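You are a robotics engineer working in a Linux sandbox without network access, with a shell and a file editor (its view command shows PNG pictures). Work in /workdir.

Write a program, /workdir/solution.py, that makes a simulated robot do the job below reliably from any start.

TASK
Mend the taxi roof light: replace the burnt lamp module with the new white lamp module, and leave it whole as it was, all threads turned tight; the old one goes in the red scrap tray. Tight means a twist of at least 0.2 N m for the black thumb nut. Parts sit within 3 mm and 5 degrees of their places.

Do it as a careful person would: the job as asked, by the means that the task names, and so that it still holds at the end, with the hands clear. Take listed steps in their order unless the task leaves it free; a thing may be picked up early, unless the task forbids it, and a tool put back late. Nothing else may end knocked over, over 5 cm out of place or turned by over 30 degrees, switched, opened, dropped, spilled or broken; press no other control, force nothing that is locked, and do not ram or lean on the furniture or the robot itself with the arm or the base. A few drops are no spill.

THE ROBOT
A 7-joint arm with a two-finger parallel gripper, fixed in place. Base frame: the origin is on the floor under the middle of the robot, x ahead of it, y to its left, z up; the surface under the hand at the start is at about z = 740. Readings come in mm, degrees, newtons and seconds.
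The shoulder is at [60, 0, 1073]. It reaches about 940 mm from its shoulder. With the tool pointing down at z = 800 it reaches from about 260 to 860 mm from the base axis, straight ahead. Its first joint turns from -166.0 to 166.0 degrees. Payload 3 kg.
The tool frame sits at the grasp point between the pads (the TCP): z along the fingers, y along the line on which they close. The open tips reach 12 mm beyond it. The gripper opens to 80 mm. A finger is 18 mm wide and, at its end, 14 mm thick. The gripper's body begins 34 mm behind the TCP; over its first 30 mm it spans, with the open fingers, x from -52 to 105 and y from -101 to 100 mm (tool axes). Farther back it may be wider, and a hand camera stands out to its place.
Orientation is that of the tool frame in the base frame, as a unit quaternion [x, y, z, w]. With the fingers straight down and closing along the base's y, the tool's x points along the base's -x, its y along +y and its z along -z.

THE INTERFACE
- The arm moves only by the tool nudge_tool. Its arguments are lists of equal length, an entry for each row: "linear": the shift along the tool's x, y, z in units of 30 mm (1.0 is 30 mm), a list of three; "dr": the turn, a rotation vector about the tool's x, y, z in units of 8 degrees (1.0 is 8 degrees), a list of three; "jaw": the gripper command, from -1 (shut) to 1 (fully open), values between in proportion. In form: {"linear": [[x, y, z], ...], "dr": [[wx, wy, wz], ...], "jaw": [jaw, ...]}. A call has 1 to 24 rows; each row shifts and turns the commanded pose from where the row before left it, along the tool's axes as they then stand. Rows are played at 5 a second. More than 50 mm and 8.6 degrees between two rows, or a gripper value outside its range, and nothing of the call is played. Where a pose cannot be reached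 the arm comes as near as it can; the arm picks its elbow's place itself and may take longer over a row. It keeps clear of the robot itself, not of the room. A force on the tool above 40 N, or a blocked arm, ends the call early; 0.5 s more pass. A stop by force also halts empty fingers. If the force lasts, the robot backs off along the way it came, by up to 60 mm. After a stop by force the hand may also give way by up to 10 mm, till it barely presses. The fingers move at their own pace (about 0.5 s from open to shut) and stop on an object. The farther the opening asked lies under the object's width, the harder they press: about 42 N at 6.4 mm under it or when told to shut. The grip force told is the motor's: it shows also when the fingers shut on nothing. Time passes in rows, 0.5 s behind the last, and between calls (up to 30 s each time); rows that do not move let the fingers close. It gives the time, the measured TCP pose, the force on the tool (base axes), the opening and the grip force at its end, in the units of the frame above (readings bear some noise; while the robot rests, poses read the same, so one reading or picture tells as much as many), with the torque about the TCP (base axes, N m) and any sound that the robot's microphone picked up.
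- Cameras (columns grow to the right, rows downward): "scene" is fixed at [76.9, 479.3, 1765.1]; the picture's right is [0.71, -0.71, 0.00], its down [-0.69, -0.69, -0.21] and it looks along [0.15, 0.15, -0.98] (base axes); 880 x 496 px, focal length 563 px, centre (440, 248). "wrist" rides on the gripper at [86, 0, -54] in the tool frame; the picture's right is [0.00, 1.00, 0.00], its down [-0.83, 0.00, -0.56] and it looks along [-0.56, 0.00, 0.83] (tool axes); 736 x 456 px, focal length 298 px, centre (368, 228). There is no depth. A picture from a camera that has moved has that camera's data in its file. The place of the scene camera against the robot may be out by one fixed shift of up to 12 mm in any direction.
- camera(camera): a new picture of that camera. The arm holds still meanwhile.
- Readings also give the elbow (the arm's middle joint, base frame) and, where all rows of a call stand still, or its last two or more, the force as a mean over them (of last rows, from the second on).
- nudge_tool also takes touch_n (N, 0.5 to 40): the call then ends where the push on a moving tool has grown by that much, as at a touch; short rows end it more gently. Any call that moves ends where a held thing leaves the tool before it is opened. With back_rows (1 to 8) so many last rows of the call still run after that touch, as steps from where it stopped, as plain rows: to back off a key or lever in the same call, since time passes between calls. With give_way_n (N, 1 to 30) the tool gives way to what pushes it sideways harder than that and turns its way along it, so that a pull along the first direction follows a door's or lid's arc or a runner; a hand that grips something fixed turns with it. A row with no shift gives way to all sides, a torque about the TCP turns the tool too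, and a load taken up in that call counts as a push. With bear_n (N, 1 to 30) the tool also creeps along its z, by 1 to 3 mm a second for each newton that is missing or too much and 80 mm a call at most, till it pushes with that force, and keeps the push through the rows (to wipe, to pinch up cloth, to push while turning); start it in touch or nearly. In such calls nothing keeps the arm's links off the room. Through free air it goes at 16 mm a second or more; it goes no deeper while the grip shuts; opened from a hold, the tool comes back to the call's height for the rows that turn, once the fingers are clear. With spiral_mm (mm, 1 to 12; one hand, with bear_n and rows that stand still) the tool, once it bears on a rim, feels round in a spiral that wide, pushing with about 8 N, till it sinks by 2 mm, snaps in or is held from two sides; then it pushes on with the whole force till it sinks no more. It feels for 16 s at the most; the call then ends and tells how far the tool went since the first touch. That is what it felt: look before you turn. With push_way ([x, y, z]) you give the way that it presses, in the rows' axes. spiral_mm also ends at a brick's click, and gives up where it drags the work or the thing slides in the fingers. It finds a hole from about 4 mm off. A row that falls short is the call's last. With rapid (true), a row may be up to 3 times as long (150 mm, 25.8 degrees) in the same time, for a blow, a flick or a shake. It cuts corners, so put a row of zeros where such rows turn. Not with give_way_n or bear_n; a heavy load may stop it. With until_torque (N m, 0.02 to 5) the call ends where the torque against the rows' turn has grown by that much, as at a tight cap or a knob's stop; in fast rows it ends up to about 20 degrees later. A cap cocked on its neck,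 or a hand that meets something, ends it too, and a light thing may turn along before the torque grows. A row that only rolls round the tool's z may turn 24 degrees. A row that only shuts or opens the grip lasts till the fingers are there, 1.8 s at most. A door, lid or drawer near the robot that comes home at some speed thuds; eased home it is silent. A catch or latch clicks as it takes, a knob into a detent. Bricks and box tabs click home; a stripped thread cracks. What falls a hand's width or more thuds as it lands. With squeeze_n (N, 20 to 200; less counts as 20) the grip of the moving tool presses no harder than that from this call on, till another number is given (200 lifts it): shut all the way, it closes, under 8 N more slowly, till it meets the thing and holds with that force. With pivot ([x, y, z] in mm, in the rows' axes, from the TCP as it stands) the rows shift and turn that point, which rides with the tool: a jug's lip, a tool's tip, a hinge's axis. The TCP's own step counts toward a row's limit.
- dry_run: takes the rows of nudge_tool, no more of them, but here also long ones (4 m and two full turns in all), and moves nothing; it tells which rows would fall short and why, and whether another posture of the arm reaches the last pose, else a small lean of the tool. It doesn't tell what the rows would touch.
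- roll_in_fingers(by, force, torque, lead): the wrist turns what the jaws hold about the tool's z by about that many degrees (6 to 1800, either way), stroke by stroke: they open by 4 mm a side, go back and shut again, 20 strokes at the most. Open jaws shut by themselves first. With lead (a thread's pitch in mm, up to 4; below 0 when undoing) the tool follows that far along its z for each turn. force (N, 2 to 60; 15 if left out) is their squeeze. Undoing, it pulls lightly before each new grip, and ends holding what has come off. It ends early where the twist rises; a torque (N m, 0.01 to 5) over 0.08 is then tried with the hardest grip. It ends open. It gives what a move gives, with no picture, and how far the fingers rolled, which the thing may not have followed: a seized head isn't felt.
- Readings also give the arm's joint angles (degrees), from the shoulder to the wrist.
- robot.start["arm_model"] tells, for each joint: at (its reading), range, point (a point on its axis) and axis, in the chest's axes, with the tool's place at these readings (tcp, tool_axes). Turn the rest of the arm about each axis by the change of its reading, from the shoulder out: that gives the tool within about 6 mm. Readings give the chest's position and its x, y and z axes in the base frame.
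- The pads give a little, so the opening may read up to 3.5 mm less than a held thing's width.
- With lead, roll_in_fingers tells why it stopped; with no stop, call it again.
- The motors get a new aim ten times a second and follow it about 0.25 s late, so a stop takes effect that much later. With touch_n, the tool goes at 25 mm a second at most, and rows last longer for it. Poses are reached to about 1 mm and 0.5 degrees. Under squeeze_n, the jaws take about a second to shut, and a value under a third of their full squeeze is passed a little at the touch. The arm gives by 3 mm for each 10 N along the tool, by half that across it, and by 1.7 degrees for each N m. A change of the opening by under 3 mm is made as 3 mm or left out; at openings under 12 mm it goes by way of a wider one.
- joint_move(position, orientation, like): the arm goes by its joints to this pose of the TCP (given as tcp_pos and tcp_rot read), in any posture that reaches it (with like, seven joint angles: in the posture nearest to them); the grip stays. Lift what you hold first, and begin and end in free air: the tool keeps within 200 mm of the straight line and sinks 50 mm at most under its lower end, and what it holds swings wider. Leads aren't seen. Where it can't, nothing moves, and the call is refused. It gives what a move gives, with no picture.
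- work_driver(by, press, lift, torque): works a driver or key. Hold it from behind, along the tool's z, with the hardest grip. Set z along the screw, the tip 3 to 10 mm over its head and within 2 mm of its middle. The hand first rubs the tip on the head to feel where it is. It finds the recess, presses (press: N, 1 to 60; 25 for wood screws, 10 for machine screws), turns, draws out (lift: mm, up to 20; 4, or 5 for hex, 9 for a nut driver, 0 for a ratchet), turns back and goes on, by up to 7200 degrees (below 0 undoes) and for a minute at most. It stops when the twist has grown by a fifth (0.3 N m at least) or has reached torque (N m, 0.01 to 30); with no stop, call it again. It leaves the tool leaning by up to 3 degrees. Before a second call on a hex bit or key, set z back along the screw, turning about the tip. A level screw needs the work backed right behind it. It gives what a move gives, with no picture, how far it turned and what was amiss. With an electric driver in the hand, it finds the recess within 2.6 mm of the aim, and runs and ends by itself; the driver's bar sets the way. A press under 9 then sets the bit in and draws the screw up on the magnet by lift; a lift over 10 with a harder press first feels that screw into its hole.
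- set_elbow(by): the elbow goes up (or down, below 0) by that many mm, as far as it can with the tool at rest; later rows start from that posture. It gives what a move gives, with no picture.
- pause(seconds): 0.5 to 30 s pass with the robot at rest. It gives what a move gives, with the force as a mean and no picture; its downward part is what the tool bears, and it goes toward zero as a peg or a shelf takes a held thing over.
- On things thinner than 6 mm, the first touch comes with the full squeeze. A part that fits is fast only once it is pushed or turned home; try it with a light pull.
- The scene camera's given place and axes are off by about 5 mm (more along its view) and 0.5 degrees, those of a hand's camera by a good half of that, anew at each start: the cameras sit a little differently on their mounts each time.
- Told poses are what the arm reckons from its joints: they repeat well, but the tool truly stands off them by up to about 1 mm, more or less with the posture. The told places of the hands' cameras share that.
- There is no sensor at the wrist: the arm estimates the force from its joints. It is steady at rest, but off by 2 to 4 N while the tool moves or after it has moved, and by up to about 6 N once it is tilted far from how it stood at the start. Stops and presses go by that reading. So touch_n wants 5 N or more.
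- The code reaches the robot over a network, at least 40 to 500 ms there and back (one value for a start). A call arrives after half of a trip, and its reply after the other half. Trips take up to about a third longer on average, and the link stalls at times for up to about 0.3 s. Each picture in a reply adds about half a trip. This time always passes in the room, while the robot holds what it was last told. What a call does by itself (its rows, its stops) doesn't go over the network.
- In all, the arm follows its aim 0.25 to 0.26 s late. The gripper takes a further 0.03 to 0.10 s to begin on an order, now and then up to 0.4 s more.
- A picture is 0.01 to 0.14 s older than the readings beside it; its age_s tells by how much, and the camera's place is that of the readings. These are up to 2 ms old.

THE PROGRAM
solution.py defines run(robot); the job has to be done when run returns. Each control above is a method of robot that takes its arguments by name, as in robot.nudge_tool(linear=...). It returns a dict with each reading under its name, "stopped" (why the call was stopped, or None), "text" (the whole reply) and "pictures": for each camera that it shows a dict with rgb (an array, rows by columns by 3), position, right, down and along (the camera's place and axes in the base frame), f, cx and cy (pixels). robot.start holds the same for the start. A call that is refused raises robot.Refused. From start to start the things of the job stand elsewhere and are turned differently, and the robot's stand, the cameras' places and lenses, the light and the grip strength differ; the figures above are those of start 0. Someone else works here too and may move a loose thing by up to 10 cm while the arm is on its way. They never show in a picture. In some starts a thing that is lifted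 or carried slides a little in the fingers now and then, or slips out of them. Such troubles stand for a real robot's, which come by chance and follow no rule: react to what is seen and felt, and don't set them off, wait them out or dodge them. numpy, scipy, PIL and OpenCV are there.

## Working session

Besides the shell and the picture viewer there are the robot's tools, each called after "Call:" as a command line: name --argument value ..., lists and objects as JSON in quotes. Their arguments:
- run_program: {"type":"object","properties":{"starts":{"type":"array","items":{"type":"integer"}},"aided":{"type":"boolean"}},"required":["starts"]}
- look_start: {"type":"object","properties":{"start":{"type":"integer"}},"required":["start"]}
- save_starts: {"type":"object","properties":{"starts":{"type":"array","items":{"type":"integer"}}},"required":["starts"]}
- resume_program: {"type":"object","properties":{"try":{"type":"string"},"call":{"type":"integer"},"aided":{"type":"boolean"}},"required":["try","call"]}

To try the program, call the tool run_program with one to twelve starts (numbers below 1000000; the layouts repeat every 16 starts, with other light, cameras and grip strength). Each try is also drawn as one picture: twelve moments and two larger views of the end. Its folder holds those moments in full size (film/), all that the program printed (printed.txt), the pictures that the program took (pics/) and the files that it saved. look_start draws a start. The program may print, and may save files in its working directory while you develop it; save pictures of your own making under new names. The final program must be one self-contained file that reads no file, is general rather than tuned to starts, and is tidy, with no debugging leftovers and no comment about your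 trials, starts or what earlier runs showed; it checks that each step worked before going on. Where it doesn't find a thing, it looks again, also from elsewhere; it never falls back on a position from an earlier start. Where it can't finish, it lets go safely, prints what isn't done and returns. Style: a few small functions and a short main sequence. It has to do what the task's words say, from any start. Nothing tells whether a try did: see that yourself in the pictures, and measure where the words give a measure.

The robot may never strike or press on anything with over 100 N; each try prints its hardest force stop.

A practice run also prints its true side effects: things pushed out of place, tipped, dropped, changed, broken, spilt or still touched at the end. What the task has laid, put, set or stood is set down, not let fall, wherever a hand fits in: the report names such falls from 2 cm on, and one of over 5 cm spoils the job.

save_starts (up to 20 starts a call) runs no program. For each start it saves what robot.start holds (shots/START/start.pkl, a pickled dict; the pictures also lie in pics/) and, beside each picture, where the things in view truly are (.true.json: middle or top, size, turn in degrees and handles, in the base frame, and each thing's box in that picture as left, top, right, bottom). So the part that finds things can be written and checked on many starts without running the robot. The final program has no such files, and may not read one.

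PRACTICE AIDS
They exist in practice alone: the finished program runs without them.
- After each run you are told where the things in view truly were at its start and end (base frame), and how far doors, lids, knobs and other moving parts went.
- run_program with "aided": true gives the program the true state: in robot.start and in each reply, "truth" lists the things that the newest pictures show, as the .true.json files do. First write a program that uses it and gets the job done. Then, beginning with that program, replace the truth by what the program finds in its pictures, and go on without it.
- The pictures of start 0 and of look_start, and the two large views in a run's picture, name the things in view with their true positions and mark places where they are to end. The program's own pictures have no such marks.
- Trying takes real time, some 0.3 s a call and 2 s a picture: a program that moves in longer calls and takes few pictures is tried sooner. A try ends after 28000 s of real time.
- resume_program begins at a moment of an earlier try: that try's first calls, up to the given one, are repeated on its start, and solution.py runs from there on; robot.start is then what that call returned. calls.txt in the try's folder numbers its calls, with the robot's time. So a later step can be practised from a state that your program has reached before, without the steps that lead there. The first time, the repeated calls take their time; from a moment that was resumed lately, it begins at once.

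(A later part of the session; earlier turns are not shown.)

View /workdir/dev/m.png

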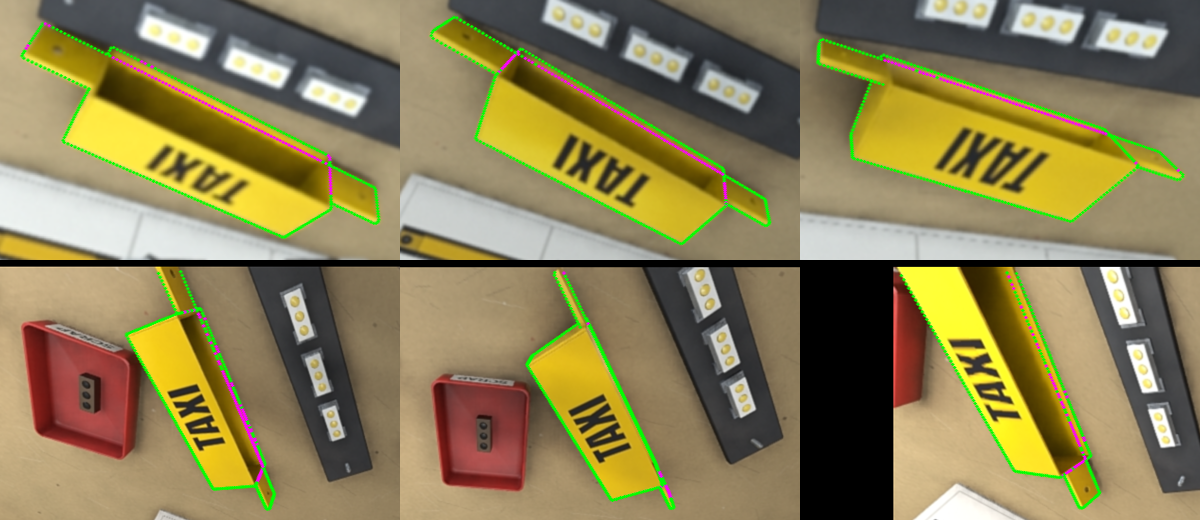

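```bash
cd /workdir/dev; ls; cat mk.sh; cat p4.py p5.py
```

```text
a.py
a1.py
a2.py
a3.py
a4.py
a5.py
a5b.py
a6.py
a7.py
a7b.py
a8.py
a9.py
col.py
dbg.py
e1.py
e2.py
e3.py
e4.py
e5.py
e6.py
e7.py
e8.py
e9.py
ed.py
final.py
geo.py
go.sh
lay.py
lib0.py
m.png
mk.sh
mont.py
mp.py
o1.txt
o2.txt
ortho.py
p1.py
p3.py
p4.py
p5.py
p6.py
res0.pkl
res4.pkl
run.py
sc0.png
sc1.png
sc2.png
sc3.png
sh7.py
t1.py
t2.py
t3.py
vt.py
wr0.png
wr1.png
wr2.png
wr3.png
x1.py
x2.py
x3.py
cd /workdir/dev; cat p1.py p3.py p4.py p5.py p6.py > final.py
if [ "$1" = final ]; then cp final.py ../solution.py; else cat final.py dbg.py $1 > ../solution.py; fi
python3 -m py_compile ../solution.py; wc -l final.py


# ---------------------------------------------------------------- moving

SHOULDER = np.array([60.0, 0.0, 1073.0])
WRIST_MIDDLE, WRIST_RANGE = 225.0, 164.0      # tool yaw, counted from the arm's direction


def azimuth(point):
    return np.degrees(np.arctan2(point[1] - SHOULDER[1], point[0] - SHOULDER[0]))


def wrist_turn(tool):
    """How far the last joint stands from the middle of its range."""
    return wrap(yaw_of(tool) - azimuth(place_of(tool)) - WRIST_MIDDLE)


def reach_left(tool):
    """How much farther the arm could stretch at this pose of the tool."""
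    x, y, z = local(tool, SHOULDER)
    return 719.0 - np.hypot(z + 207.0, np.hypot(x, y) - 88.0)


def route(start, goal, step):
    """Poses along the straight line, turning the way that keeps the wrist off its stops."""
    def numbers(tool):
        _, pitch, roll = Rotation.from_matrix(tool[:3, :3]).as_euler("ZYX", degrees=True)
        return np.array([*place_of(tool), azimuth(place_of(tool)) + WRIST_MIDDLE + wrist_turn(tool), pitch, roll % 360])

    a, b = numbers(start), numbers(goal)
    count = int(max(np.linalg.norm((b - a)[:3]) / step, np.linalg.norm((b - a)[3:]) / 7.5)) + 1
    return [pose(*row) for row in np.linspace(a, b, count + 1)]


class Arm:
    def __init__(self, robot):
        self.robot, self.reading = robot, robot.start
        self.aim, self.opening = self.at, 80.0
        self.sounds = ""

    @property
    def at(self):
        tool = pose(*self.reading["tcp_pos"])
        tool[:3, :3] = Rotation.from_quat(self.reading["tcp_rot"]).as_matrix()
        return tool

    @property
    def width(self):
        return self.reading["gripper_width"]

    @property
    def holding(self):
        return self.opening == 0 and self.width > 10

    def play(self, rows, **options):
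        """Play rows of (step in the tool frame, opening). False if they were stopped."""
        for first in range(0, len(rows), 24):
            steps, openings = zip(*rows[first:first + 24])
            self.reading = self.robot.nudge_tool(linear=[(place_of(step) / 30).tolist() for step in steps],
                                                 dr=[(turn_of(step) / 8).tolist() for step in steps],
                                                 jaw=[opening / 40 - 1 for opening in openings], **options)
            self.opening = openings[-1]
            self.sounds += str(self.reading.get("heard", ""))
            if self.reading["stopped"] or "out of reach" in self.reading["text"]:
                return False
        return True

    def move(self, goal, step=40.0, trust=1.0, **options):
        """Go straight to a pose. With less trust in the reading, less of the last move's scatter is passed on."""
        poses = route(trust * self.at + (1 - trust) * self.aim, goal, step)
        self.aim = goal
        return self.play([(relative(a, b), self.opening) for a, b in zip(poses, poses[1:])], **options)

    def rise(self, by, step=10.0, **options):
        return self.move(shifted(self.at, z=by), step, **options)

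    def settle(self, goal, within=0.25):
        """Take out what the joints' friction has left of the way to a nearby goal."""
        for _ in range(5):
            if max(apart(self.at, goal)) > within:
                self.move(goal, 5)

    def jaws(self, opening):
        self.play([(np.eye(4), opening)])


# ---------------------------------------------------------------- the bench and what is on it

CEILING = TABLE + 180                         # the hand is over everything at this height
CELL = 5.0                                    # the table is mapped in square cells
CELLS = np.stack(np.meshgrid(*[np.arange(-1200, 1200, CELL)] * 2, [TABLE], indexing="ij"), axis=-1)[:, :, 0]


class Part:
    """A thing of the job. It lies by itself, or rides on a holder: the light's base or the arm."""

    def __init__(self, name, shape, colour, period=180, grip_height=0.0, width=0.0):
        self.name, self.shape, self.colour, self.period = name, shape, colour, period
        self.grip, self.width = tool_pose((0, 0, grip_height), 0), width
        self.grip_period = 360 if shape is HOOD else period
        self.holder = self.offset = None

    @property
    def at(self):
        return self.holder.at @ self.offset if self.holder else self.offset

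    def put(self, at, holder=None):
        self.holder, self.offset = holder, relative(holder.at, at) if holder else at


class Table:
    """Where the table is bare, and how far it is to other things that lie or stand on it."""

    def __init__(self, wrist_views, scene_views, parts):
        bare = np.zeros(CELLS.shape[:2], bool)
        for view in wrist_views:
            steep = np.linalg.norm(CELLS - place_of(view.camera), axis=-1) < 2.2 * (view.camera[2, 3] - TABLE)
            bare |= steep & view.sample(large_patches(view.colours["table"], 0.1), CELLS)
        bare = large_patches(bare, 1)
        outline = cv2.convexHull(np.argwhere(bare)[:, ::-1].astype(np.int32))
        top = cv2.fillConvexPoly(np.zeros(bare.shape), outline, 1) > 0
        for part in parts:
            bare |= top & (abs(local(part.at, CELLS)) < part.shape.corners.max(axis=0) + 35).all(axis=-1)
        other = ndimage.binary_opening(ndimage.binary_erosion(top, iterations=3) & ~bare)
        white = np.all([view.sample(view.colours["white"], CELLS) for view in scene_views], axis=0)
        sheets = ndimage.binary_opening(ndimage.binary_closing(white & other, iterations=6), np.ones((7, 7)))
        leaflets = ndimage.binary_dilation(sheets, iterations=8, mask=other)
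        self.gaps = [CELL * ndimage.distance_transform_edt(free) for free in (bare, ~other, ~leaflets)]

    def gaps_at(self, points):
        cells = np.round((points - CELLS[0, 0])[:, :2] / CELL).astype(int).clip(0, len(CELLS) - 1)
        return [gaps[tuple(cells.T)] for gaps in self.gaps]

    def support(self, points):
        """How much bare table there is around all of the points."""
        return self.gaps_at(points)[0].min()

    def clearance(self, points):
        _, low, tall = self.gaps_at(points)
        heights = points[:, 2] - TABLE
        return min(np.maximum(low, heights - 35).min(), (tall + 0.2 * heights * (tall > 0)).min())


def easiest(options, strains, slack=0.0):
    """The option whose strains add up to the least, then those within `slack` of it."""
    rated, limit = [], np.inf
    for option in options:
        total = 0.0
        for strain in strains(option):
            total += max(strain, 0.0)
            if total >= limit:
                break
        else:
            rated.append((total, option))
            limit = min(limit, total + slack)
    if not rated:
        raise Trouble("it is out of the arm's reach")
    return [option for total, option in sorted(rated, key=lambda pair: pair[0]) if total <= limit]


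def hand_points(tool, opening):
    fingers = [shape.cloud + (0, side * opening / 2, 0) for side, shape in FINGERS.items()]
    return apply(tool, np.vstack([HAND, *fingers]))


class Bench:
    def __init__(self, robot):
        self.robot, self.arm = robot, Arm(robot)
        self.mount = np.eye(4)
        self.table = None
        self.base = Part("light's base", BASE, "dark")
        self.hood = Part("hood", HOOD, "yellow", grip_height=51, width=46)
        self.nuts = [Part("thumb nut", NUT, "dark", period=36, grip_height=17, width=26.5) for _ in STUDS]
        self.new = Part("new module", MODULE, "white", grip_height=16, width=17.5)
        self.old = Part("burnt module", MODULE, "dark", grip_height=16, width=17.5)
        self.tray = Part("scrap tray", TRAY, "red")
        self.light = [self.base, self.hood, *self.nuts]
        self.seats = {self.hood: pose(z=DECK), **{nut: pose(x, 0, DECK + TAB) for nut, x in zip(self.nuts, STUDS)}}
        self.home = self.fallen = None

    @property
    def parts(self):
        return [part for part in (*self.light, self.new, self.old, self.tray) if part.offset is not None]

    @property
    def held(self):
        return next((part for part in self.parts if part.holder is self.arm), None)

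    def riders(self, part):
        return [rider for rider in self.light if rider.holder is part]

    def seat(self, part):
        return self.base.at @ self.seats[part]

    def view(self, camera="wrist"):
        screens = {part: (part.shape, part.at) for part in self.parts}
        for side, shape in FINGERS.items():
            screens[side] = shape, self.arm.at @ pose(y=side * (self.arm.width / 2 - 2))
        picture = self.robot.camera(camera=camera)["pictures"][camera]
        return View(picture, self.mount if camera == "wrist" else np.eye(4), screens)

    def clearance(self, points, apart_from=()):
        gaps = [part.shape.distance(part.at, points) for part in self.parts
                if part not in apart_from and part.holder is not self.arm]
        return min([*gaps, self.table.clearance(points) if self.table else np.inf])

    def strains(self, tool, opening, apart_from=(), spare_reach=40.0):
        """By how much a pose of the tool falls short of easy reach and of room around the hand."""
        for margin, wanted in ((reach_left(tool), spare_reach), (WRIST_RANGE - abs(wrist_turn(tool)), 15)):
            yield wanted - margin if margin > 3 else np.inf
        points = hand_points(tool, opening)
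        yield 20 * (TABLE + 5 - points[:len(HAND), 2].min())
        yield 20 * (TABLE + 1.5 - points[:, 2].min())
        yield 5 * (12 - self.clearance(points, apart_from))

    def travel(self, goal):
        """Go to a pose in free air, at the lowest height that clears everything on the way."""
        arm, held = self.arm, self.held
        load = apply(held.offset, held.shape.cloud) if held else np.empty((0, 3))
        for z in np.arange(min(max(arm.at[2, 3], goal[2, 3]), CEILING), CEILING + 5, 5):
            ends = [shifted(end, z=max(z - end[2, 3], 0)) for end in (arm.at, goal)]
            swept = [np.vstack([hand_points(tool, arm.width), apply(tool, load)]) for tool in route(*ends, 15)]
            if self.clearance(np.vstack(swept)) > 9:
                break
        for stop in (*ends, goal):
            if max(apart(arm.at, stop)) > 2 and not arm.move(stop, 14 if held else 40):
                self.check_grip()
                raise Trouble("the arm was stopped on its way")

    def check_grip(self):
        if self.held and not self.arm.holding:
            raise Trouble(f"the {self.held.name} slipped out of the fingers")

    def view_from(self, tool):
        """Look with the hand's camera from about there."""
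        toward = azimuth(place_of(tool))
        options = [pose(yaw=toward) @ pose(-back) @ pose(yaw=-toward) @ tool for back in range(0, 300, 10)]
        self.travel(easiest(options, lambda option: self.strains(option, self.arm.width, spare_reach=15))[0])
        return self.view()

    def overview(self, direction, distance=420.0):
        """Look with both cameras, the hand high up."""
        tool = pose(*SHOULDER, direction) @ tool_pose((np.clip(distance, 420, 760), 0, -20), 180)
        return [self.view_from(tool), self.view("scene")]

    def overview_of(self, point, turn=0.0, back=0.0):
        return self.overview(azimuth(point) + turn, np.linalg.norm((point - SHOULDER)[:2]) - back)


# ---------------------------------------------------------------- finding and measuring

def spot(part, views, foot=TABLE):
    """The best sighting of a part, not far from where it last was; None if there is none."""
    seen = [sighting for view in views for sighting in sightings(view, part, foot)
            if part.offset is None or apart(part.at, sighting[1])[0] < 160]
    score, at = max(seen, key=lambda sighting: sighting[0], default=(0, None))
    if score < 0.45:
        return None
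    return at if part.offset is None else aligned(at, yaw_of(part.at), part.period)


def search(bench, part, around, views=(), foot=TABLE):
    """Find a part in the given views, or else by looking around."""
    at = spot(part, views, foot)
    for turn, back in ((0, 130), (0, 0), (-15, 0), (15, 0), (30, 200), (-30, 200)):
        if at is None:
            at = spot(part, bench.overview_of(around, turn, back), foot)
    if at is None:
        raise Trouble(f"the {part.name} is nowhere to be seen")
    return at


def find_light(bench, around, views=()):
    """Find the closed light by its hood. The base's x axis is taken the way that suits the wrist."""
    hood = search(bench, bench.hood, around, views, TABLE + DECK)
    yaw = azimuth(place_of(hood)) + WRIST_MIDDLE if bench.base.offset is None else yaw_of(bench.base.at)
    bench.base.put(aligned(shifted(hood, z=-DECK), yaw, 180))


def calibrate(bench):
    """Find how the hand's camera really sits, by looking at the light from all round."""
    base = bench.base
    end = min((place_of(nut.at) for nut in bench.nuts), key=lambda point: np.linalg.norm(point - SHOULDER))
    views = [bench.view_from(tool_pose(end + (0, 0, height), azimuth(end) + WRIST_MIDDLE + turn))
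             for turn, height in ((-45, 200), (-110, 110), (20, 110), (90, 110))] + close_views(bench, base)
    at, share = fit(base, base.at, views, LYING, (24, 16, 10, 6, 4, 3, 2, 2), bench.riders(base), (3, 3, 4, 0.4, 0.4, 0.4))
    if share < 0.8:
        raise Trouble("the light could not be measured")
    base.put(at)
    bench.mount = relative(views[0].told, views[0].camera)


def survey(bench):
    scene = bench.view("scene")
    middle = scene.at_height(scene.centre, TABLE)
    views = [view for turn in (20, -25) for view in bench.overview(azimuth(middle) + turn)]
    find_light(bench, middle, views)
    for part in bench.light[1:]:
        part.put(bench.seat(part), bench.base)
    middle = place_of(bench.base.at)
    views += bench.overview_of(middle)
    find_light(bench, middle, views[::2])
    for part in (bench.tray, bench.new):
        part.put(search(bench, part, middle, views))
    bench.table = Table(views[::2], views[1:4:2], bench.parts)
    calibrate(bench)
    bench.home = bench.base.at


def close_views(bench, part, yaw=0.0):
    """Look at both ends of a long part, or from right above a small one."""
    if part in (bench.base, bench.hood):
        return [bench.view_from(part.at @ tool_pose((x, 0, 150), 0)) for x in (-160, 110)]
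    return [bench.view_from(tool_pose(place_of(part.at) + (0, 0, 110 if part is bench.tray else 85), yaw))]


def measure(bench, part, yaw=0.0):
    """Take a close look at a part on the table; find it again if it has been moved."""
    around = [pose(*point) for point in circle(12, 0, sides=6)[1:]]
    part.put(on_table(part.at))
    for _ in range(3):
        views = close_views(bench, part, yaw)
        at, share = best_fit(part, views, LYING, around, bench.riders(part))
        if share > (0.5 if part is bench.tray else 0.7):
            part.put(at)
            return views
        if bench.hood.holder is part:
            find_light(bench, place_of(part.at))
        else:
            part.put(search(bench, part, place_of(part.at), views))
    raise Trouble(f"the {part.name} could not be measured")


def confirm(bench, part, view):
    """Make sure that the part is still about where it was. Returns its pose as this view has it."""
    at, share = fit(part, part.at, [view], (3, 3, 1, 3, 0, 0), riders=bench.riders(part))
    if share < 0.4 or max(apart(at, part.at)) > 5:
        raise Trouble(f"the {part.name} is no longer where it was")
    return at


def review(bench):
    """See whether the loose things still lie where they were."""
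    views = bench.overview_of(place_of(bench.base.at))
    for part in bench.parts:
        if part.holder is None and part is not bench.base:
            at = spot(part, views)
            if at is not None and apart(at, part.at)[0] > 8:
                part.put(at)
```

```bash
cd /workdir/dev; cat p6.py; cat x3.py; cat dbg.py
```

```text
# ---------------------------------------------------------------- handling parts

Grip = namedtuple("Grip", "tool hold width oddness")     # the tool's pose, and the same in the held part's frame


def far_grips(part):
    """Grips on a module with more reach: by its sides or ends, leaning, off its middle or askew."""
    for lean, turn, off, skew in itertools.product((0, 10, -10, 18, -18, 24, -24, 32, 40), range(0, 360, 90), (0, 1), (0, -18, 18)):
        width, spare = (45.5, 8) if turn % 180 else (part.width, 16)
        pinch = pose(yaw=turn) @ pose(-np.sign(lean) * off * spare, 0, 12)
        hand = tool_pose((0, 0, 0), 0, lean) @ pose(z=-7)
        yield Grip(part.at @ pinch @ pose(yaw=skew) @ hand, pinch @ hand, width, 1 + abs(lean) / 5 + 8 * off + abs(skew))


def grips(bench, part, any_way=True, apart_from=()):
    """The easiest grips on a part where it lies."""
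    holds = [pose(yaw=turn) @ part.grip for turn in range(0, 360, part.grip_period)]
    options = [Grip(part.at @ hold, hold, part.width, 0) for hold in holds]
    if any_way and part.shape is MODULE:
        options += far_grips(part)

    def strains(grip):
        yield grip.oddness + abs(wrist_turn(grip.tool)) / 1000
        yield from bench.strains(grip.tool, grip.width + 16, [part, *apart_from], spare_reach=20)

    return easiest(options, strains, slack=4)


def approach(bench, part, tool, opening):
    """Bring the open fingers down around a part, after a last look that it is still there."""
    arm = bench.arm
    arm.jaws(opening)
    bench.travel(shifted(tool, z=35))
    confirm(bench, part.holder or part, bench.view())
    if not arm.move(tool, 5, touch_n=14):
        raise Trouble("the fingers met something on their way down")
    arm.settle(tool)


def shut(bench, part, width):
    bench.arm.jaws(0)
    if abs(bench.arm.width - width) > 3:
        raise Trouble(f"the jaws did not get hold of the {part.name}")


def lift(bench, part, by=25.0):
    """Raise a part that the jaws have just shut on. If it starts to slide out, put it straight back."""
    arm, width = bench.arm, bench.arm.width
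    part.put(aligned(part.at, yaw_of(arm.at), part.grip_period), arm)
    lifted = arm.rise(by, 6)
    bench.check_grip()
    if not lifted or arm.width < width - 4:
        arm.rise(-by, 3, touch_n=12)
        arm.jaws(min(width + 14, 80))
        raise Trouble(f"the {part.name} could not be lifted")


def pick(bench, part, any_way=False):
    """Take a part from the table, after a fresh look at it."""
    measure(bench, part, yaw_of(grips(bench, part)[0].tool))
    grip = grips(bench, part, any_way)[0]
    approach(bench, part, grip.tool, grip.width + 20)
    shut(bench, part, grip.width)
    part.put(grip.tool @ np.linalg.inv(grip.hold))
    lift(bench, part)


def check_hold(bench, part, view):
    """Measure how the part sits in the fingers now. False if that cannot be seen."""
    bench.check_grip()
    freedom = (0 if part is bench.hood else 3, 1, 3, 15 if part.shape is NUT else 0.3, 5, 0)
    slides = [pose(x, 0, z, 0, pitch) for pitch in (0, -10, 10) for x, z in ((0, -3), (0, -7), (0, 4), (-4, 0), (4, 0))]
    at, share = best_fit(part, [view], freedom, slides)
    if share > 0.65:
        part.put(at, bench.arm)
    return share > 0.65


def tool_for(part, target):
    """The pose of the tool that brings a held part to the target."""
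    return target @ np.linalg.inv(part.offset)


def lower(bench, part, target, entry=0.0):
    """Lower a held part to its target, lined up from `entry` above it on. Returns how far above it stopped."""
    arm, tool = bench.arm, tool_for(part, target)
    stages = (9, 1), (6, 1), (4, 0.5), (2.5, 0.35)
    if all(arm.move(shifted(tool, z=entry + height), 5, trust, touch_n=14) for height, trust in stages):
        arm.move(shifted(tool, z=-2), 1.2, 0.25, touch_n=12)
    bench.check_grip()
    return arm.at[2, 3] - tool[2, 3]


def line_up(bench, part):
    """Hold a part over its seat and measure both in one picture, as far as they show."""
    bench.travel(shifted(tool_for(part, bench.seat(part)), z=46 if part.shape is NUT else 30))
    view = bench.view()
    if part.shape is NUT:
        confirm(bench, bench.base, view)
    if part.shape is MODULE:
        bench.base.put(confirm(bench, bench.base, view))
    if not check_hold(bench, part, view):
        raise Trouble(f"the {part.name} sits badly in the fingers")
    if part.shape is NUT:
        part.put(part.at @ pose(yaw=yaw_of(bench.arm.at) - yaw_of(part.at)), bench.arm)


def insert(bench, part, entry, play, raised=0.0):
    """Lower a held part into its seat. Where it meets the rim, look again and try a little aside."""
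    for asides in ([(0, 0, 0)], [(0, 0, 0), *circle(play, 0, sides=4)[1:]], circle(2 * play, 0, sides=8)[1:]):
        line_up(bench, part)
        if any(lower(bench, part, bench.seat(part) @ pose(x, y, raised), entry) < 3 for x, y, _ in asides):
            return
    raise Trouble(f"the {part.name} did not go into its place")


def drawn_back(tool):
    """Where a tool that leans sideways is clear of what it has let go."""
    return shifted(tool, *130 * tool[:2, 1] * -tool[2, 1])


def release(bench, part, at, holder=None):
    arm = bench.arm
    arm.jaws(min(arm.width + 14, 80))
    part.put(at, holder)
    if apart(arm.at, drawn_back(arm.at))[0] > 40:
        arm.move(drawn_back(arm.at), 3)
    arm.rise(40)


def free_spot(bench, part, keep_clear, rest=pose()):
    """The nearest bare place for a part that the hand can reach and that leaves the given room free."""
    grip = np.linalg.inv(part.offset) if part is bench.held else part.grip
    here, yaw = place_of(part.at), yaw_of(part.at)
    turns = {turn: pose(yaw=yaw + turn) for turn in range(-180, 180, 10 if part is bench.hood else 30)}
    places = CELLS[::3, ::3][bench.table.gaps[0][::3, ::3] > 35]
    places = places[np.linalg.norm((places - SHOULDER)[:, :2], axis=1) < 760]
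    options = sorted((distance + abs(turn), turn, index)
                     for index, distance in enumerate(np.linalg.norm(places - here, axis=1)) for turn in turns)
    margin = 15 if part is bench.hood else 30
    bulk = np.unique(np.vstack([part.shape.cloud, apply(rest, part.shape.cloud)]), axis=0)

    def strains(option):
        effort, turn, index = option
        yield effort / 50
        at = turns[turn].copy()
        at[:3, 3] = places[index]
        points = apply(at, bulk)
        yield 5 * (margin - bench.table.support(points))
        yield from (5 * (10 - max(part.shape.distance(at, way) for way in ways)) for ways in keep_clear)
        yield 5 * (margin - bench.clearance(points, [part]))
        tool = at @ rest @ grip
        yield from bench.strains(tool, part.width + 30, [part])
        for later in (drawn_back(tool), aligned(at, azimuth(places[index]) + WRIST_MIDDLE, part.grip_period) @ part.grip):
            if max(apart(tool, later)) > 10:
                yield from bench.strains(later, part.width + 18, [part])

    _, turn, index = easiest(options, strains)[0]
    return shifted(turns[turn], *places[index])


def work_room(bench):
    """The room that the hand needs while the hood is off: for each errand, the ways of doing it."""
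    errands = [[bench.base.at @ pose(x, 0, DECK) @ bench.new.grip] for x in SOCKETS]
    errands.append([at @ bench.old.grip for at in tray_places(bench, [bench.hood])])
    if bench.new.holder is None:
        errands.append([grip.tool for grip in grips(bench, bench.new, apart_from=[bench.hood])])
    return [[hand_points(tool, 60) for tool in ways] for ways in errands]


def set_down(bench, part, target, holder=None):
    short = lower(bench, part, target)
    release(bench, part, target, holder)
    if short > 6:
        bench.fallen = part
        raise Trouble(f"the {part.name} met something on its way down")


def park(bench, part, rest=pose()):
    """Set a held part down on the table, out of the way of the work; tilted as `rest` says."""
    keep_clear = [] if part.shape is MODULE or bench.new.holder is bench.base else work_room(bench)
    if keep_clear and part.shape is NUT:
        keep_clear.append([apply(free_spot(bench, bench.hood, keep_clear), HOOD.cloud * (1.1, 1.6, 1))])
    target = free_spot(bench, part, keep_clear, rest) @ rest
    bench.travel(shifted(tool_for(part, target), z=20))
    if tilt_of(rest) < 1:
        check_hold(bench, part, bench.view())
    set_down(bench, part, target)


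# ---------------------------------------------------------------- the light as a whole

def working_place(bench):
    """The nearest place for the light where the hand can turn both nuts."""
    start = bench.base.at
    shifts = range(-180, 181, 15)
    options = sorted((np.linalg.norm([x, y, 4 * turn]), x, y, turn) for x in shifts for y in shifts for turn in range(-24, 25, 8))

    def strains(option):
        effort, x, y, turn = option
        yield effort / 30 + 10 * (effort > 0)
        tools = [start @ pose(x, y, 0, turn) @ bench.seats[nut] @ pose(yaw=roll) @ nut.grip
                 for nut in bench.nuts for roll in (-STROKE, STROKE)]
        yield from (30 - reach_left(tool) for tool in tools)
        for share, margin in ((1, 30), (0.66, 10), (0.33, 10)) if effort else ():
            points = apply(start @ pose(share * x, share * y, 0, share * turn), BASE.cloud)
            yield 20 * (10 - bench.table.support(points))
            yield 200 * (1 - bench.clearance(points, bench.light) / margin)
        for tool in tools:
            yield from bench.strains(tool, 36, bench.light, spare_reach=35)

    _, x, y, turn = easiest(options, strains)[0]
    return start @ pose(x, y, 0, turn)


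def slide_light(bench, goal):
    """Take the closed light by its hood and slide it over the table, bearing part of its weight."""
    arm, hood = bench.arm, bench.hood
    approach(bench, hood, hood.at @ hood.grip, 70)
    shut(bench, hood, hood.width)
    arm.rise(6, 2)
    grip = relative(bench.base.at, arm.at)
    arm.move(goal @ grip, 6)
    bench.base.put(on_table(arm.at @ np.linalg.inv(grip)))
    arm.rise(-6, 2)
    arm.jaws(70)
    arm.rise(40)


def move_light(bench, goal):
    for _ in range(3):
        measure(bench, bench.base)
        distance, angle = apart(bench.base.at, goal)
        if distance < 3 and angle < 2:
            return
        slide_light(bench, goal)
    raise Trouble("the light did not slide to its place")


def bring_light_near(bench):
    move_light(bench, working_place(bench))


def return_light(bench):
    move_light(bench, bench.home)


# ---------------------------------------------------------------- the thumb nuts

STROKE = 21.0                    # the hand can roll this far either way beside the hood
THREAD = 6.0                     # the length of thread that holds, at 1 mm a turn
FIRM_TWIST = 0.25                # N m
STROKES_A_TURN = 10              # each stroke takes the ten-sided nut on by one side


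def over_nut(bench, nut, roll=0.0):
    """The tool's pose for turning a nut, at one height that suits the whole thread and clears the hood."""
    return bench.seat(nut) @ pose(z=5, yaw=roll) @ nut.grip


def turns_undone(bench, nut):
    return relative(bench.seat(nut), nut.at)[2, 3]


def spin(bench, nut, turns):
    """Turn a free-running nut stroke by stroke: up by that many turns, or down if they are negative."""
    arm, rest, way = bench.arm, np.eye(4), np.sign(turns)
    forth, back = pose(yaw=-way * STROKE), pose(yaw=way * STROKE)
    stroke = [(rest, 23), (forth, 23), (forth, 23), (rest, 33), (back, 33), (back, 33)]
    for _ in range(round(abs(turns) * STROKES_A_TURN / 4)):
        if not (arm.move(over_nut(bench, nut, -way * STROKE)) and arm.play(stroke * 4)):
            raise Trouble("the hand was stopped while turning a nut")
        raised = np.clip(turns_undone(bench, nut) + way * 4 / STROKES_A_TURN, 0, THREAD)
        nut.put(shifted(bench.seat(nut), z=raised), bench.base)


def measure_stud(bench, nut):
    """Measure the base, going most by the view from above this nut's stud."""
    view = measure(bench, bench.base)[bench.nuts.index(nut)]
    bench.base.put(fit(bench.base, bench.base.at, [view], (0.5, 0.5, 0, 0, 0, 0), (3, 2))[0])


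def reach_for_nut(bench, nut):
    measure_stud(bench, nut)
    approach(bench, nut, over_nut(bench, nut), 36)


def comes_off(bench, nut):
    """Pull lightly at the nut. If the thread still holds it, let go again."""
    arm = bench.arm
    arm.move(over_nut(bench, nut, STROKE - 3))
    shut(bench, nut, nut.width)
    hold = relative(arm.at, bench.seat(nut) @ pose(z=THREAD, yaw=STROKE - 3))
    height, force = arm.at[2, 3], arm.reading["ft_force"][2]
    arm.rise(5, 2)
    if arm.at[2, 3] - height > 3.5 and force - arm.reading["ft_force"][2] < 5:
        nut.put(arm.at @ hold)
        return True
    arm.rise(-5, 2)
    arm.jaws(33)
    return False


def remove_nut(bench, nut):
    if nut.holder is bench.base:
        review(bench)
        reach_for_nut(bench, nut)
        spin(bench, nut, THREAD - turns_undone(bench, nut))
        for _ in range(10):
            spin(bench, nut, 0.4)
            if comes_off(bench, nut):
                break
        else:
            raise Trouble("a nut does not come off its stud")
        lift(bench, nut, 15)
        park(bench, nut)


def firm_stroke(bench, nut):
    """One slow stroke with the hardest grip. True if the twist got firm and the jaws rode over the nut's corners."""
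    arm, widths, twists = bench.arm, [], []
    arm.move(over_nut(bench, nut, STROKE))
    shut(bench, nut, nut.width)
    for _ in range(10):
        widths.append(arm.width)
        arm.play([(pose(yaw=STROKE / 5), 0)])
        twists.append(arm.reading["wrist_torque"][2])
    widths.append(arm.width)
    arm.jaws(34)
    return max(twists) > FIRM_TWIST and max(widths - np.minimum.accumulate(widths)) > 0.8


def tighten(bench, nut):
    firm = 0
    for _ in range(24):
        firm += firm_stroke(bench, nut)
        if firm == 3:
            return True
    return False


def refit_nut(bench, nut):
    if nut.holder is not bench.base:
        measure_stud(bench, nut)
        pick(bench, nut)
        insert(bench, nut, entry=7, play=1.3, raised=THREAD)
        release(bench, nut, shifted(bench.seat(nut), z=THREAD), bench.base)
    reach_for_nut(bench, nut)
    spin(bench, nut, -turns_undone(bench, nut))
    if not tighten(bench, nut):
        remove_nut(bench, nut)
        raise Trouble("a nut did not get tight")
    bench.arm.rise(40)


# ---------------------------------------------------------------- the hood and the modules

def remove_hood(bench):
    hood = bench.hood
    if hood.holder is bench.base:
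        review(bench)
        measure(bench, bench.base)
        approach(bench, hood, hood.at @ hood.grip, 64)
        shut(bench, hood, hood.width)
        lift(bench, hood)
        park(bench, hood)


def refit_hood(bench):
    hood = bench.hood
    measure(bench, bench.base)
    pick(bench, hood)
    insert(bench, hood, entry=18, play=1.5)
    release(bench, hood, bench.seat(hood), bench.base)


def find_burnt(bench):
    """The burnt module is the dark one of the three."""
    views = measure(bench, bench.base)
    brightness = []
    for x in SOCKETS:
        top = apply(bench.base.at, cloud((x - 20, -6, DECK + 15), (x + 20, 6, DECK + 15), 3))
        brightness.append(np.median(views[-1].sample(views[-1].image[..., 1], top)))
    darkest, second, _ = np.argsort(brightness)
    if brightness[darkest] > 0.7 * brightness[second]:
        raise Trouble("no module looks burnt")
    bench.seats[bench.old] = bench.seats[bench.new] = pose(SOCKETS[darkest], 0, DECK)
    bench.old.put(bench.seat(bench.old), bench.base)
    bench.base.shape = base_shape(np.delete(SOCKETS, darkest))


def tray_places(bench, apart_from=()):
    options = [(np.hypot(x, y), bench.tray.at @ pose(x, y, 4, turn))
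               for x in (0, -15, 15) for y in (0, -25, 25) for turn in range(0, 360, 90)]

    def strains(option):
        tool = option[1] @ bench.old.grip
        yield option[0] / 5 + abs(wrist_turn(tool)) / 1000
        yield from bench.strains(tool, 32, [bench.tray, *apart_from], spare_reach=20)

    return [at for _, at in easiest(options, strains, slack=6)]


def scrap_burnt(bench):
    old, tray = bench.old, bench.tray
    if old.holder is tray:
        return
    measure(bench, tray, yaw_of(tray_places(bench)[0]))
    if old.holder is bench.base:
        measure(bench, bench.base)
        approach(bench, old, old.at @ old.grip, 32)
        shut(bench, old, old.width)
        lift(bench, old)
    else:
        pick(bench, old, any_way=True)
    target = tray_places(bench)[0]
    bench.travel(shifted(tool_for(old, target), z=45))
    view = bench.view()
    confirm(bench, tray, view)
    check_hold(bench, old, view)
    set_down(bench, old, target, tray)


def press_home(bench, part):
    """Push till the module clicks in."""
    arm = bench.arm
    arm.rise(-13, 1, touch_n=26)
    if not arm.sounds:
        raise Trouble(f"the {part.name} did not click in")


def fit_new(bench):
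    new = bench.new
    measure(bench, new, yaw_of(grips(bench, new)[0].tool))
    if grips(bench, new)[0].oddness:
        pick(bench, new, any_way=True)
        park(bench, new)
    measure(bench, bench.base)
    pick(bench, new)
    bench.arm.sounds = ""
    insert(bench, new, entry=RIM, play=0.8)
    press_home(bench, new)
    release(bench, new, bench.seat(new), bench.base)


# ---------------------------------------------------------------- parts that have fallen

def likely_poses(bench, part, views):
    """Resting poses near the part's last place that lie on its colour and whose outlines lie near edges."""
    shape, steps = part.shape, np.arange(-240, 241, 4)
    places = place_of(on_table(part.at)) + list(itertools.product(steps, steps, (0, 16)))
    places = places[bench.table.gaps_at(places)[0] > 0]
    cores = places + 0.8 * shape.middle
    coloured = [view.sample(ndimage.binary_closing(view.colours[part.colour], iterations=8), cores) for view in views]
    seen = [view.sees(cores, view.screens) for view in views]
    places = places[np.sum(seen * np.where(coloured, 1, -3), axis=0) > 0]
    nearness = [np.exp(-ndimage.distance_transform_edt(cv2.Canny(np.uint8(15 * np.sqrt(view.image)), 20, 40) == 0) / 4)
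                for view in views]
    rolls, yaw_step = {HOOD: ((0, 25, 98), 4), NUT: ((0, 37, 90, 180), 30), MODULE: ((0, 90, 180), 15)}[shape]
    for roll in rolls:
        rated = []
        for yaw in range(0, 360 if roll % 180 else part.period, yaw_step):
            rest = shape.resting(pose(yaw=yaw, roll=roll))
            rest = shifted(rest, *-apply(rest, shape.middle)[:2])
            scores = np.zeros(len(places))
            for view, near in zip(views, nearness):
                outline = shape.points[shape.outline(shifted(rest, *place_of(part.at)), place_of(view.camera))]
                scores += view.sample(near, places[:, None] + apply(rest, outline[::len(outline) // 50 + 1])).mean(axis=1)
            rated += [(scores[k], shifted(rest, *places[k])) for k in np.argsort(-scores)[:4]]
        yield from (at for _, at in sorted(rated, key=lambda pair: -pair[0])[:16])


def find_fallen(bench, part):
    """Find how a fallen part lies, from three sides: first from high up, then from near."""
    def merit(result):
        at, share = result
        sunk = TABLE - apply(at, part.shape.corners)[:, 2].min()
        return share - max(sunk - 2, 0) / 10 - tilt_of(at) / 1500

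    yaw = yaw_of(part.at)
    bench.arm.jaws(80)
    for height in (240, 200 if part is bench.hood else 125):
        over = place_of(on_table(part.at)) + (0, 0, height)
        views = [bench.view_from(tool_pose(over, azimuth(over) + WRIST_MIDDLE + turn)) for turn in (-110, 0, 110)]
        for view in views:
            del view.screens[part], view.screens[bench.tray]
        fits = [fit(part, guess, views, (10, 10, 10, 20, 20, 20), (12, 8, 5, 3, 2)) for guess in likely_poses(bench, part, views)]
        at, share = max(fits, key=merit, default=(part.at, 0))
        if share > 0.5:
            part.put(aligned(at, yaw, 180) if part is bench.hood else at)
    if share < 0.65:
        raise Trouble(f"the fallen {part.name} is nowhere to be seen")


def fallen_grips(part):
    """Grips on a part however it lies, each with the tilt that is left when the hand has leant all it can."""
    if part.shape is HOOD and tilt_of(part.at) < 50:
        yield part.grip, part.width, pose()
    elif part.shape is HOOD:
        for side, turn in itertools.product((-1, 1), (0, 180)):
            yield pose(0, 21 * side, 35, roll=-90 * side) @ tool_pose((0, 0, 0), turn), 69.5, pose(roll=50 * side)
    else:
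        turns, height = (range(0, 360, 18), 11.5) if part.shape is NUT else (range(0, 360, 90), 8)
        for turn, lean, back in itertools.product(turns, range(-180, 180, 4), (7, 10)):
            hold, last = (tool_pose((0, 0, height), turn, angle) for angle in (lean, np.clip(lean, -26, 44)))
            width = 45.5 if part.shape is MODULE and turn % 180 else part.width
            yield hold @ pose(z=-back), width, last @ np.linalg.inv(hold)


def stand_up(bench, part):
    """Take a fallen part as it lies and set it down upright, or tilted so little that it rocks that way."""
    def strains(option):
        hold, width, left = option
        tool = part.at @ hold
        yield np.inf if tilt_of(tool) < 130 else tilt_of(left) + (360 - tilt_of(tool) - tilt_of(hold)) / 20
        yield np.linalg.norm(place_of(hold) - part.shape.middle) + 20 * abs(tool[2, 1])
        yield from bench.strains(tool, width + 12, [part], spare_reach=20)

    hold, width, left = easiest(fallen_grips(part), strains)[0]
    approach(bench, part, part.at @ hold, min(width + 16, 80))
    shut(bench, part, width)
    lift(bench, part)
    park(bench, part, part.shape.resting(left))


def recover(bench):
    """Get a fallen part upright onto a free place; the burnt module may stay in the tray."""
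    part = bench.fallen
    for handled in range(5):
        find_fallen(bench, part)
        if part is bench.old and TRAY.distance(bench.tray.at, apply(part.at, [part.shape.middle])) <= 0:
            part.put(part.at, bench.tray)
        elif not handled or max(apart(part.at, on_table(part.at))) > 6:
            stand_up(bench, part)
            continue
        bench.fallen = None
        return
    raise Trouble(f"the {part.name} could not be stood up")


# ---------------------------------------------------------------- the job

def let_go(bench):
    """Set down what the hand holds, and draw it back."""
    arm, held = bench.arm, bench.held
    if held and arm.holding:
        arm.rise(25, 6)
        bench.check_grip()
        park(bench, held)
        return
    if held:
        held.put(on_table(held.at))
        bench.fallen = held
    arm.jaws(min(arm.width + 14, 80))
    arm.rise(40)


def attempt(bench, step, *parts):
    """Do a step, beginning it again if something goes wrong. True if it got done."""
    for tried in range(5):
        try:
            if tried:
                let_go(bench)
            if tried and bench.fallen:
                recover(bench)
            step(bench, *parts)
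            return True
        except (Trouble, bench.robot.Refused) as trouble:
            print(f"{step.__name__}: {trouble}")
    return False


def withdraw(bench):
    bench.overview(azimuth(place_of(bench.base.at)))


def run(robot):
    bench = Bench(robot)
    steps = [(survey,), (bring_light_near,), *((remove_nut, nut) for nut in bench.nuts), (remove_hood,),
             (find_burnt,), (scrap_burnt,), (fit_new,),
             (refit_hood,), *((refit_nut, nut) for nut in bench.nuts), (return_light,), (withdraw,)]
    for done, step in enumerate(steps):
        if not attempt(bench, *step):
            attempt(bench, let_go)
            print("Not done:", ", ".join(left[0].__name__.replace("_", " ") for left in steps[done:]))
            return
    print("The light is mended.")

# injected drops
_rng=np.random.default_rng(int(_tm.time()*1e6)%2**31); _D={'armed':False}; _lift=lift; _trav=Bench.travel
def lift(bench,part,*a):
    _lift(bench,part,*a); _D['armed']=not bench.fallen and _rng.random()<_D.get(id(part),0.8)
def _travel(self,goal):
    arm=self.arm
    if not(_D['armed'] and self.held): return _trav(self,goal)
    _D['armed']=False; _D[id(self.held)]=0.35; r=route(arm.at,goal,5); g=r[int(np.clip(_rng.uniform(-.1,1.1),0,.999)*len(r))]
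    for k in range(20):
        if self.clearance(np.vstack([apply(g@self.held.offset,self.held.shape.cloud),hand_points(g,40)]))<9: g=shifted(g,z=5)
    if self.held is not self.hood and _rng.random()<.5: g=shifted(g,z=25)@pose(pitch=_rng.uniform(-25,25),roll=_rng.uniform(-25,25))
    _trav(self,g); _log('DROP',self.held.name,six(arm.at)); arm.jaws(arm.width+6); arm.play([(np.eye(4),arm.opening)]*2); arm.jaws(0); self.check_grip(); _trav(self,goal)
Bench.travel=_travel


# ======== development harness (not part of the final file)
import pickle as _pk, time as _tm, traceback as _tb
np.set_printoptions(precision=2,suppress=True,linewidth=250)
_L=open('log.txt','w'); _S={'n':0,'clock':0,'pic':0,'truth':[],'depth':0}
def six(T): return np.r_[T[:3,3],Rotation.from_matrix(T[:3,:3]).as_euler('ZYX',degrees=True)]
def _log(*a): print(f"{_S['n']:4d} {_S['clock']:6.1f}",' '*_S['depth'],*a,file=_L,flush=True)
class _R:
    def __init__(s,r): s.r=r; s.start=r.start; s.Refused=r.Refused
    def __getattr__(s,name):
        def call(**kw):
            _S['n']+=1; o=getattr(s.r,name)(**kw); _S['clock']=o.get('clock',_S['clock'])
            if name=='camera':
                _S['pic']+=1; _S['truth']=[t for t in o.get('truth',[]) if 'centre' in t]
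            ex={k:v for k,v in o.items() if (k in('stopped','heard','fingers rolled') or 'reach' in k or 'touch' in k or 'lef' in k) and v}
            if ex or name=='roll_in_fingers': _log('  *',name,ex,o.get('tcp_pos'),'F',o.get('ft_force'),'w',o.get('gripper_width'))
            if name=='nudge_tool' and len(kw['jaw'])==1 and kw['jaw'][0]==-1 and abs(kw['dr'][0][2]-STROKE/40)<1e-6: _S.setdefault('tw',[]).append((o['wrist_torque'][2],o['gripper_width']))
            elif _S.get('tw'): _log('  twist',*(' '.join(map(str,c))+' |' for c in zip(*_S.pop('tw'))))
            return o
        return call
def _short(x):
    if isinstance(x,Part): return x.name
    if isinstance(x,np.ndarray) and x.shape==(4,4): return str(six(x))
    if isinstance(x,(float,np.floating)): return f'{x:.2f}'
    if isinstance(x,(int,bool,str,np.bool_)): return str(x)
    return ''
def _trace(name):
    f=globals()[name]
    def g(*a,**k):
        _log(name,*[_short(x) for x in a[1:]]); _S['depth']+=1; t=_tm.process_time()
        try: r=f(*a,**k)
        except Exception as e:
            if not hasattr(e,'seen'): e.seen=1; _log('!!',name,repr(e))
            raise
        finally: _S['depth']-=1
        if _short(r) or name in('shut','press_home','lift'):
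            o=a[0].arm.reading; _log(' =',name,_short(r),o['tcp_pos'],'F',o['ft_force'],'w',o['gripper_width'],o['grip_force'],f'cpu{_tm.process_time()-t:.0f}')
        return r
    g.__name__=name; globals()[name]=g
for _n in 'recover find_fallen stand_up insert firm_stroke survey calibrate search measure review pick shut lift check_hold lower release free_spot park working_place slide_light bring_light_near return_light spin comes_off remove_nut tighten refit_nut remove_hood refit_hood find_burnt scrap_burnt press_home fit_new let_go withdraw inspect pull_out recover_fallen'.split():
    if _n in globals(): _trace(_n)
_fit=fit
_TN={"light's base":'base','hood':'hood','thumb nut':'nut','new module':'white','burnt module':'burnt','scrap tray':'tray'}
def fit(part,guess,views,freedom,searches=(8,5,3,2),*a,**k):
    at,q=_fit(part,guess,views,freedom,searches,*a,**k)
    if searches!=(4,3,2) and not freedom[5]:
        c=apply(at,part.shape.middle); T=[t for t in _S['truth'] if _TN[part.name] in t['name']]; e=''
        if T: t=min(T,key=lambda t:np.linalg.norm(t['centre']-c)); e=f"truth-est {(t['centre']-c).round(1)} {wrap(t['yaw']-yaw_of(at),part.period):.1f} tilt {t['tilt']}"
        _log(' fit',part.name,f'{q:.2f}','d',six(relative(guess,at)),'v',[getattr(v,'k',0) for v in views],e)
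        _F.append((_S['n'],part.name,at,[getattr(v,'k',0) for v in views]))
    return at,q
_V={};_F=[]
_view=Bench.view
def _v(self,camera='wrist'):
    v=_view(self,camera); v.k=_S['n']
    _V[v.k]=dict(cam=v.camera,f=v.focal,c=v.centre,kind=camera,pic=_S['pic'],truth=_S['truth'],tool=self.arm.at,screens=[(getattr(p,'name',p),s[1]) for p,s in v.screens.items()]); return v
Bench.view=_v
_run=run
def run(robot):
    try: _run(_R(robot))
    finally:
        _pk.dump((_V,_F),open('views.pkl','wb')); _log('cpu',_tm.process_time())
if 'confirm' in globals():
    _confirm=confirm
    def confirm(bench,part,view):
        _log('confirm',part.name)
        return _confirm(bench,part,view)

_ff=find_fallen
def find_fallen(bench,part):
    g=part.at
    try: _ff(bench,part)
    finally:
        c=apply(part.at,part.shape.middle); ks=list(_V)[-6:]; T=[t for k in ks for t in _V[k]['truth'] if _TN[part.name] in t['name']]
        t=min(T,key=lambda t:np.linalg.norm(t['centre']-c),default=None); _F.append((_S['n'],'fallen '+part.name,g,ks))
        _log(' FALLEN',part.name,c.round(),'tilt',round(tilt_of(part.at)),'truth',t and ((t['centre']-c).round(),t['tilt']))
```

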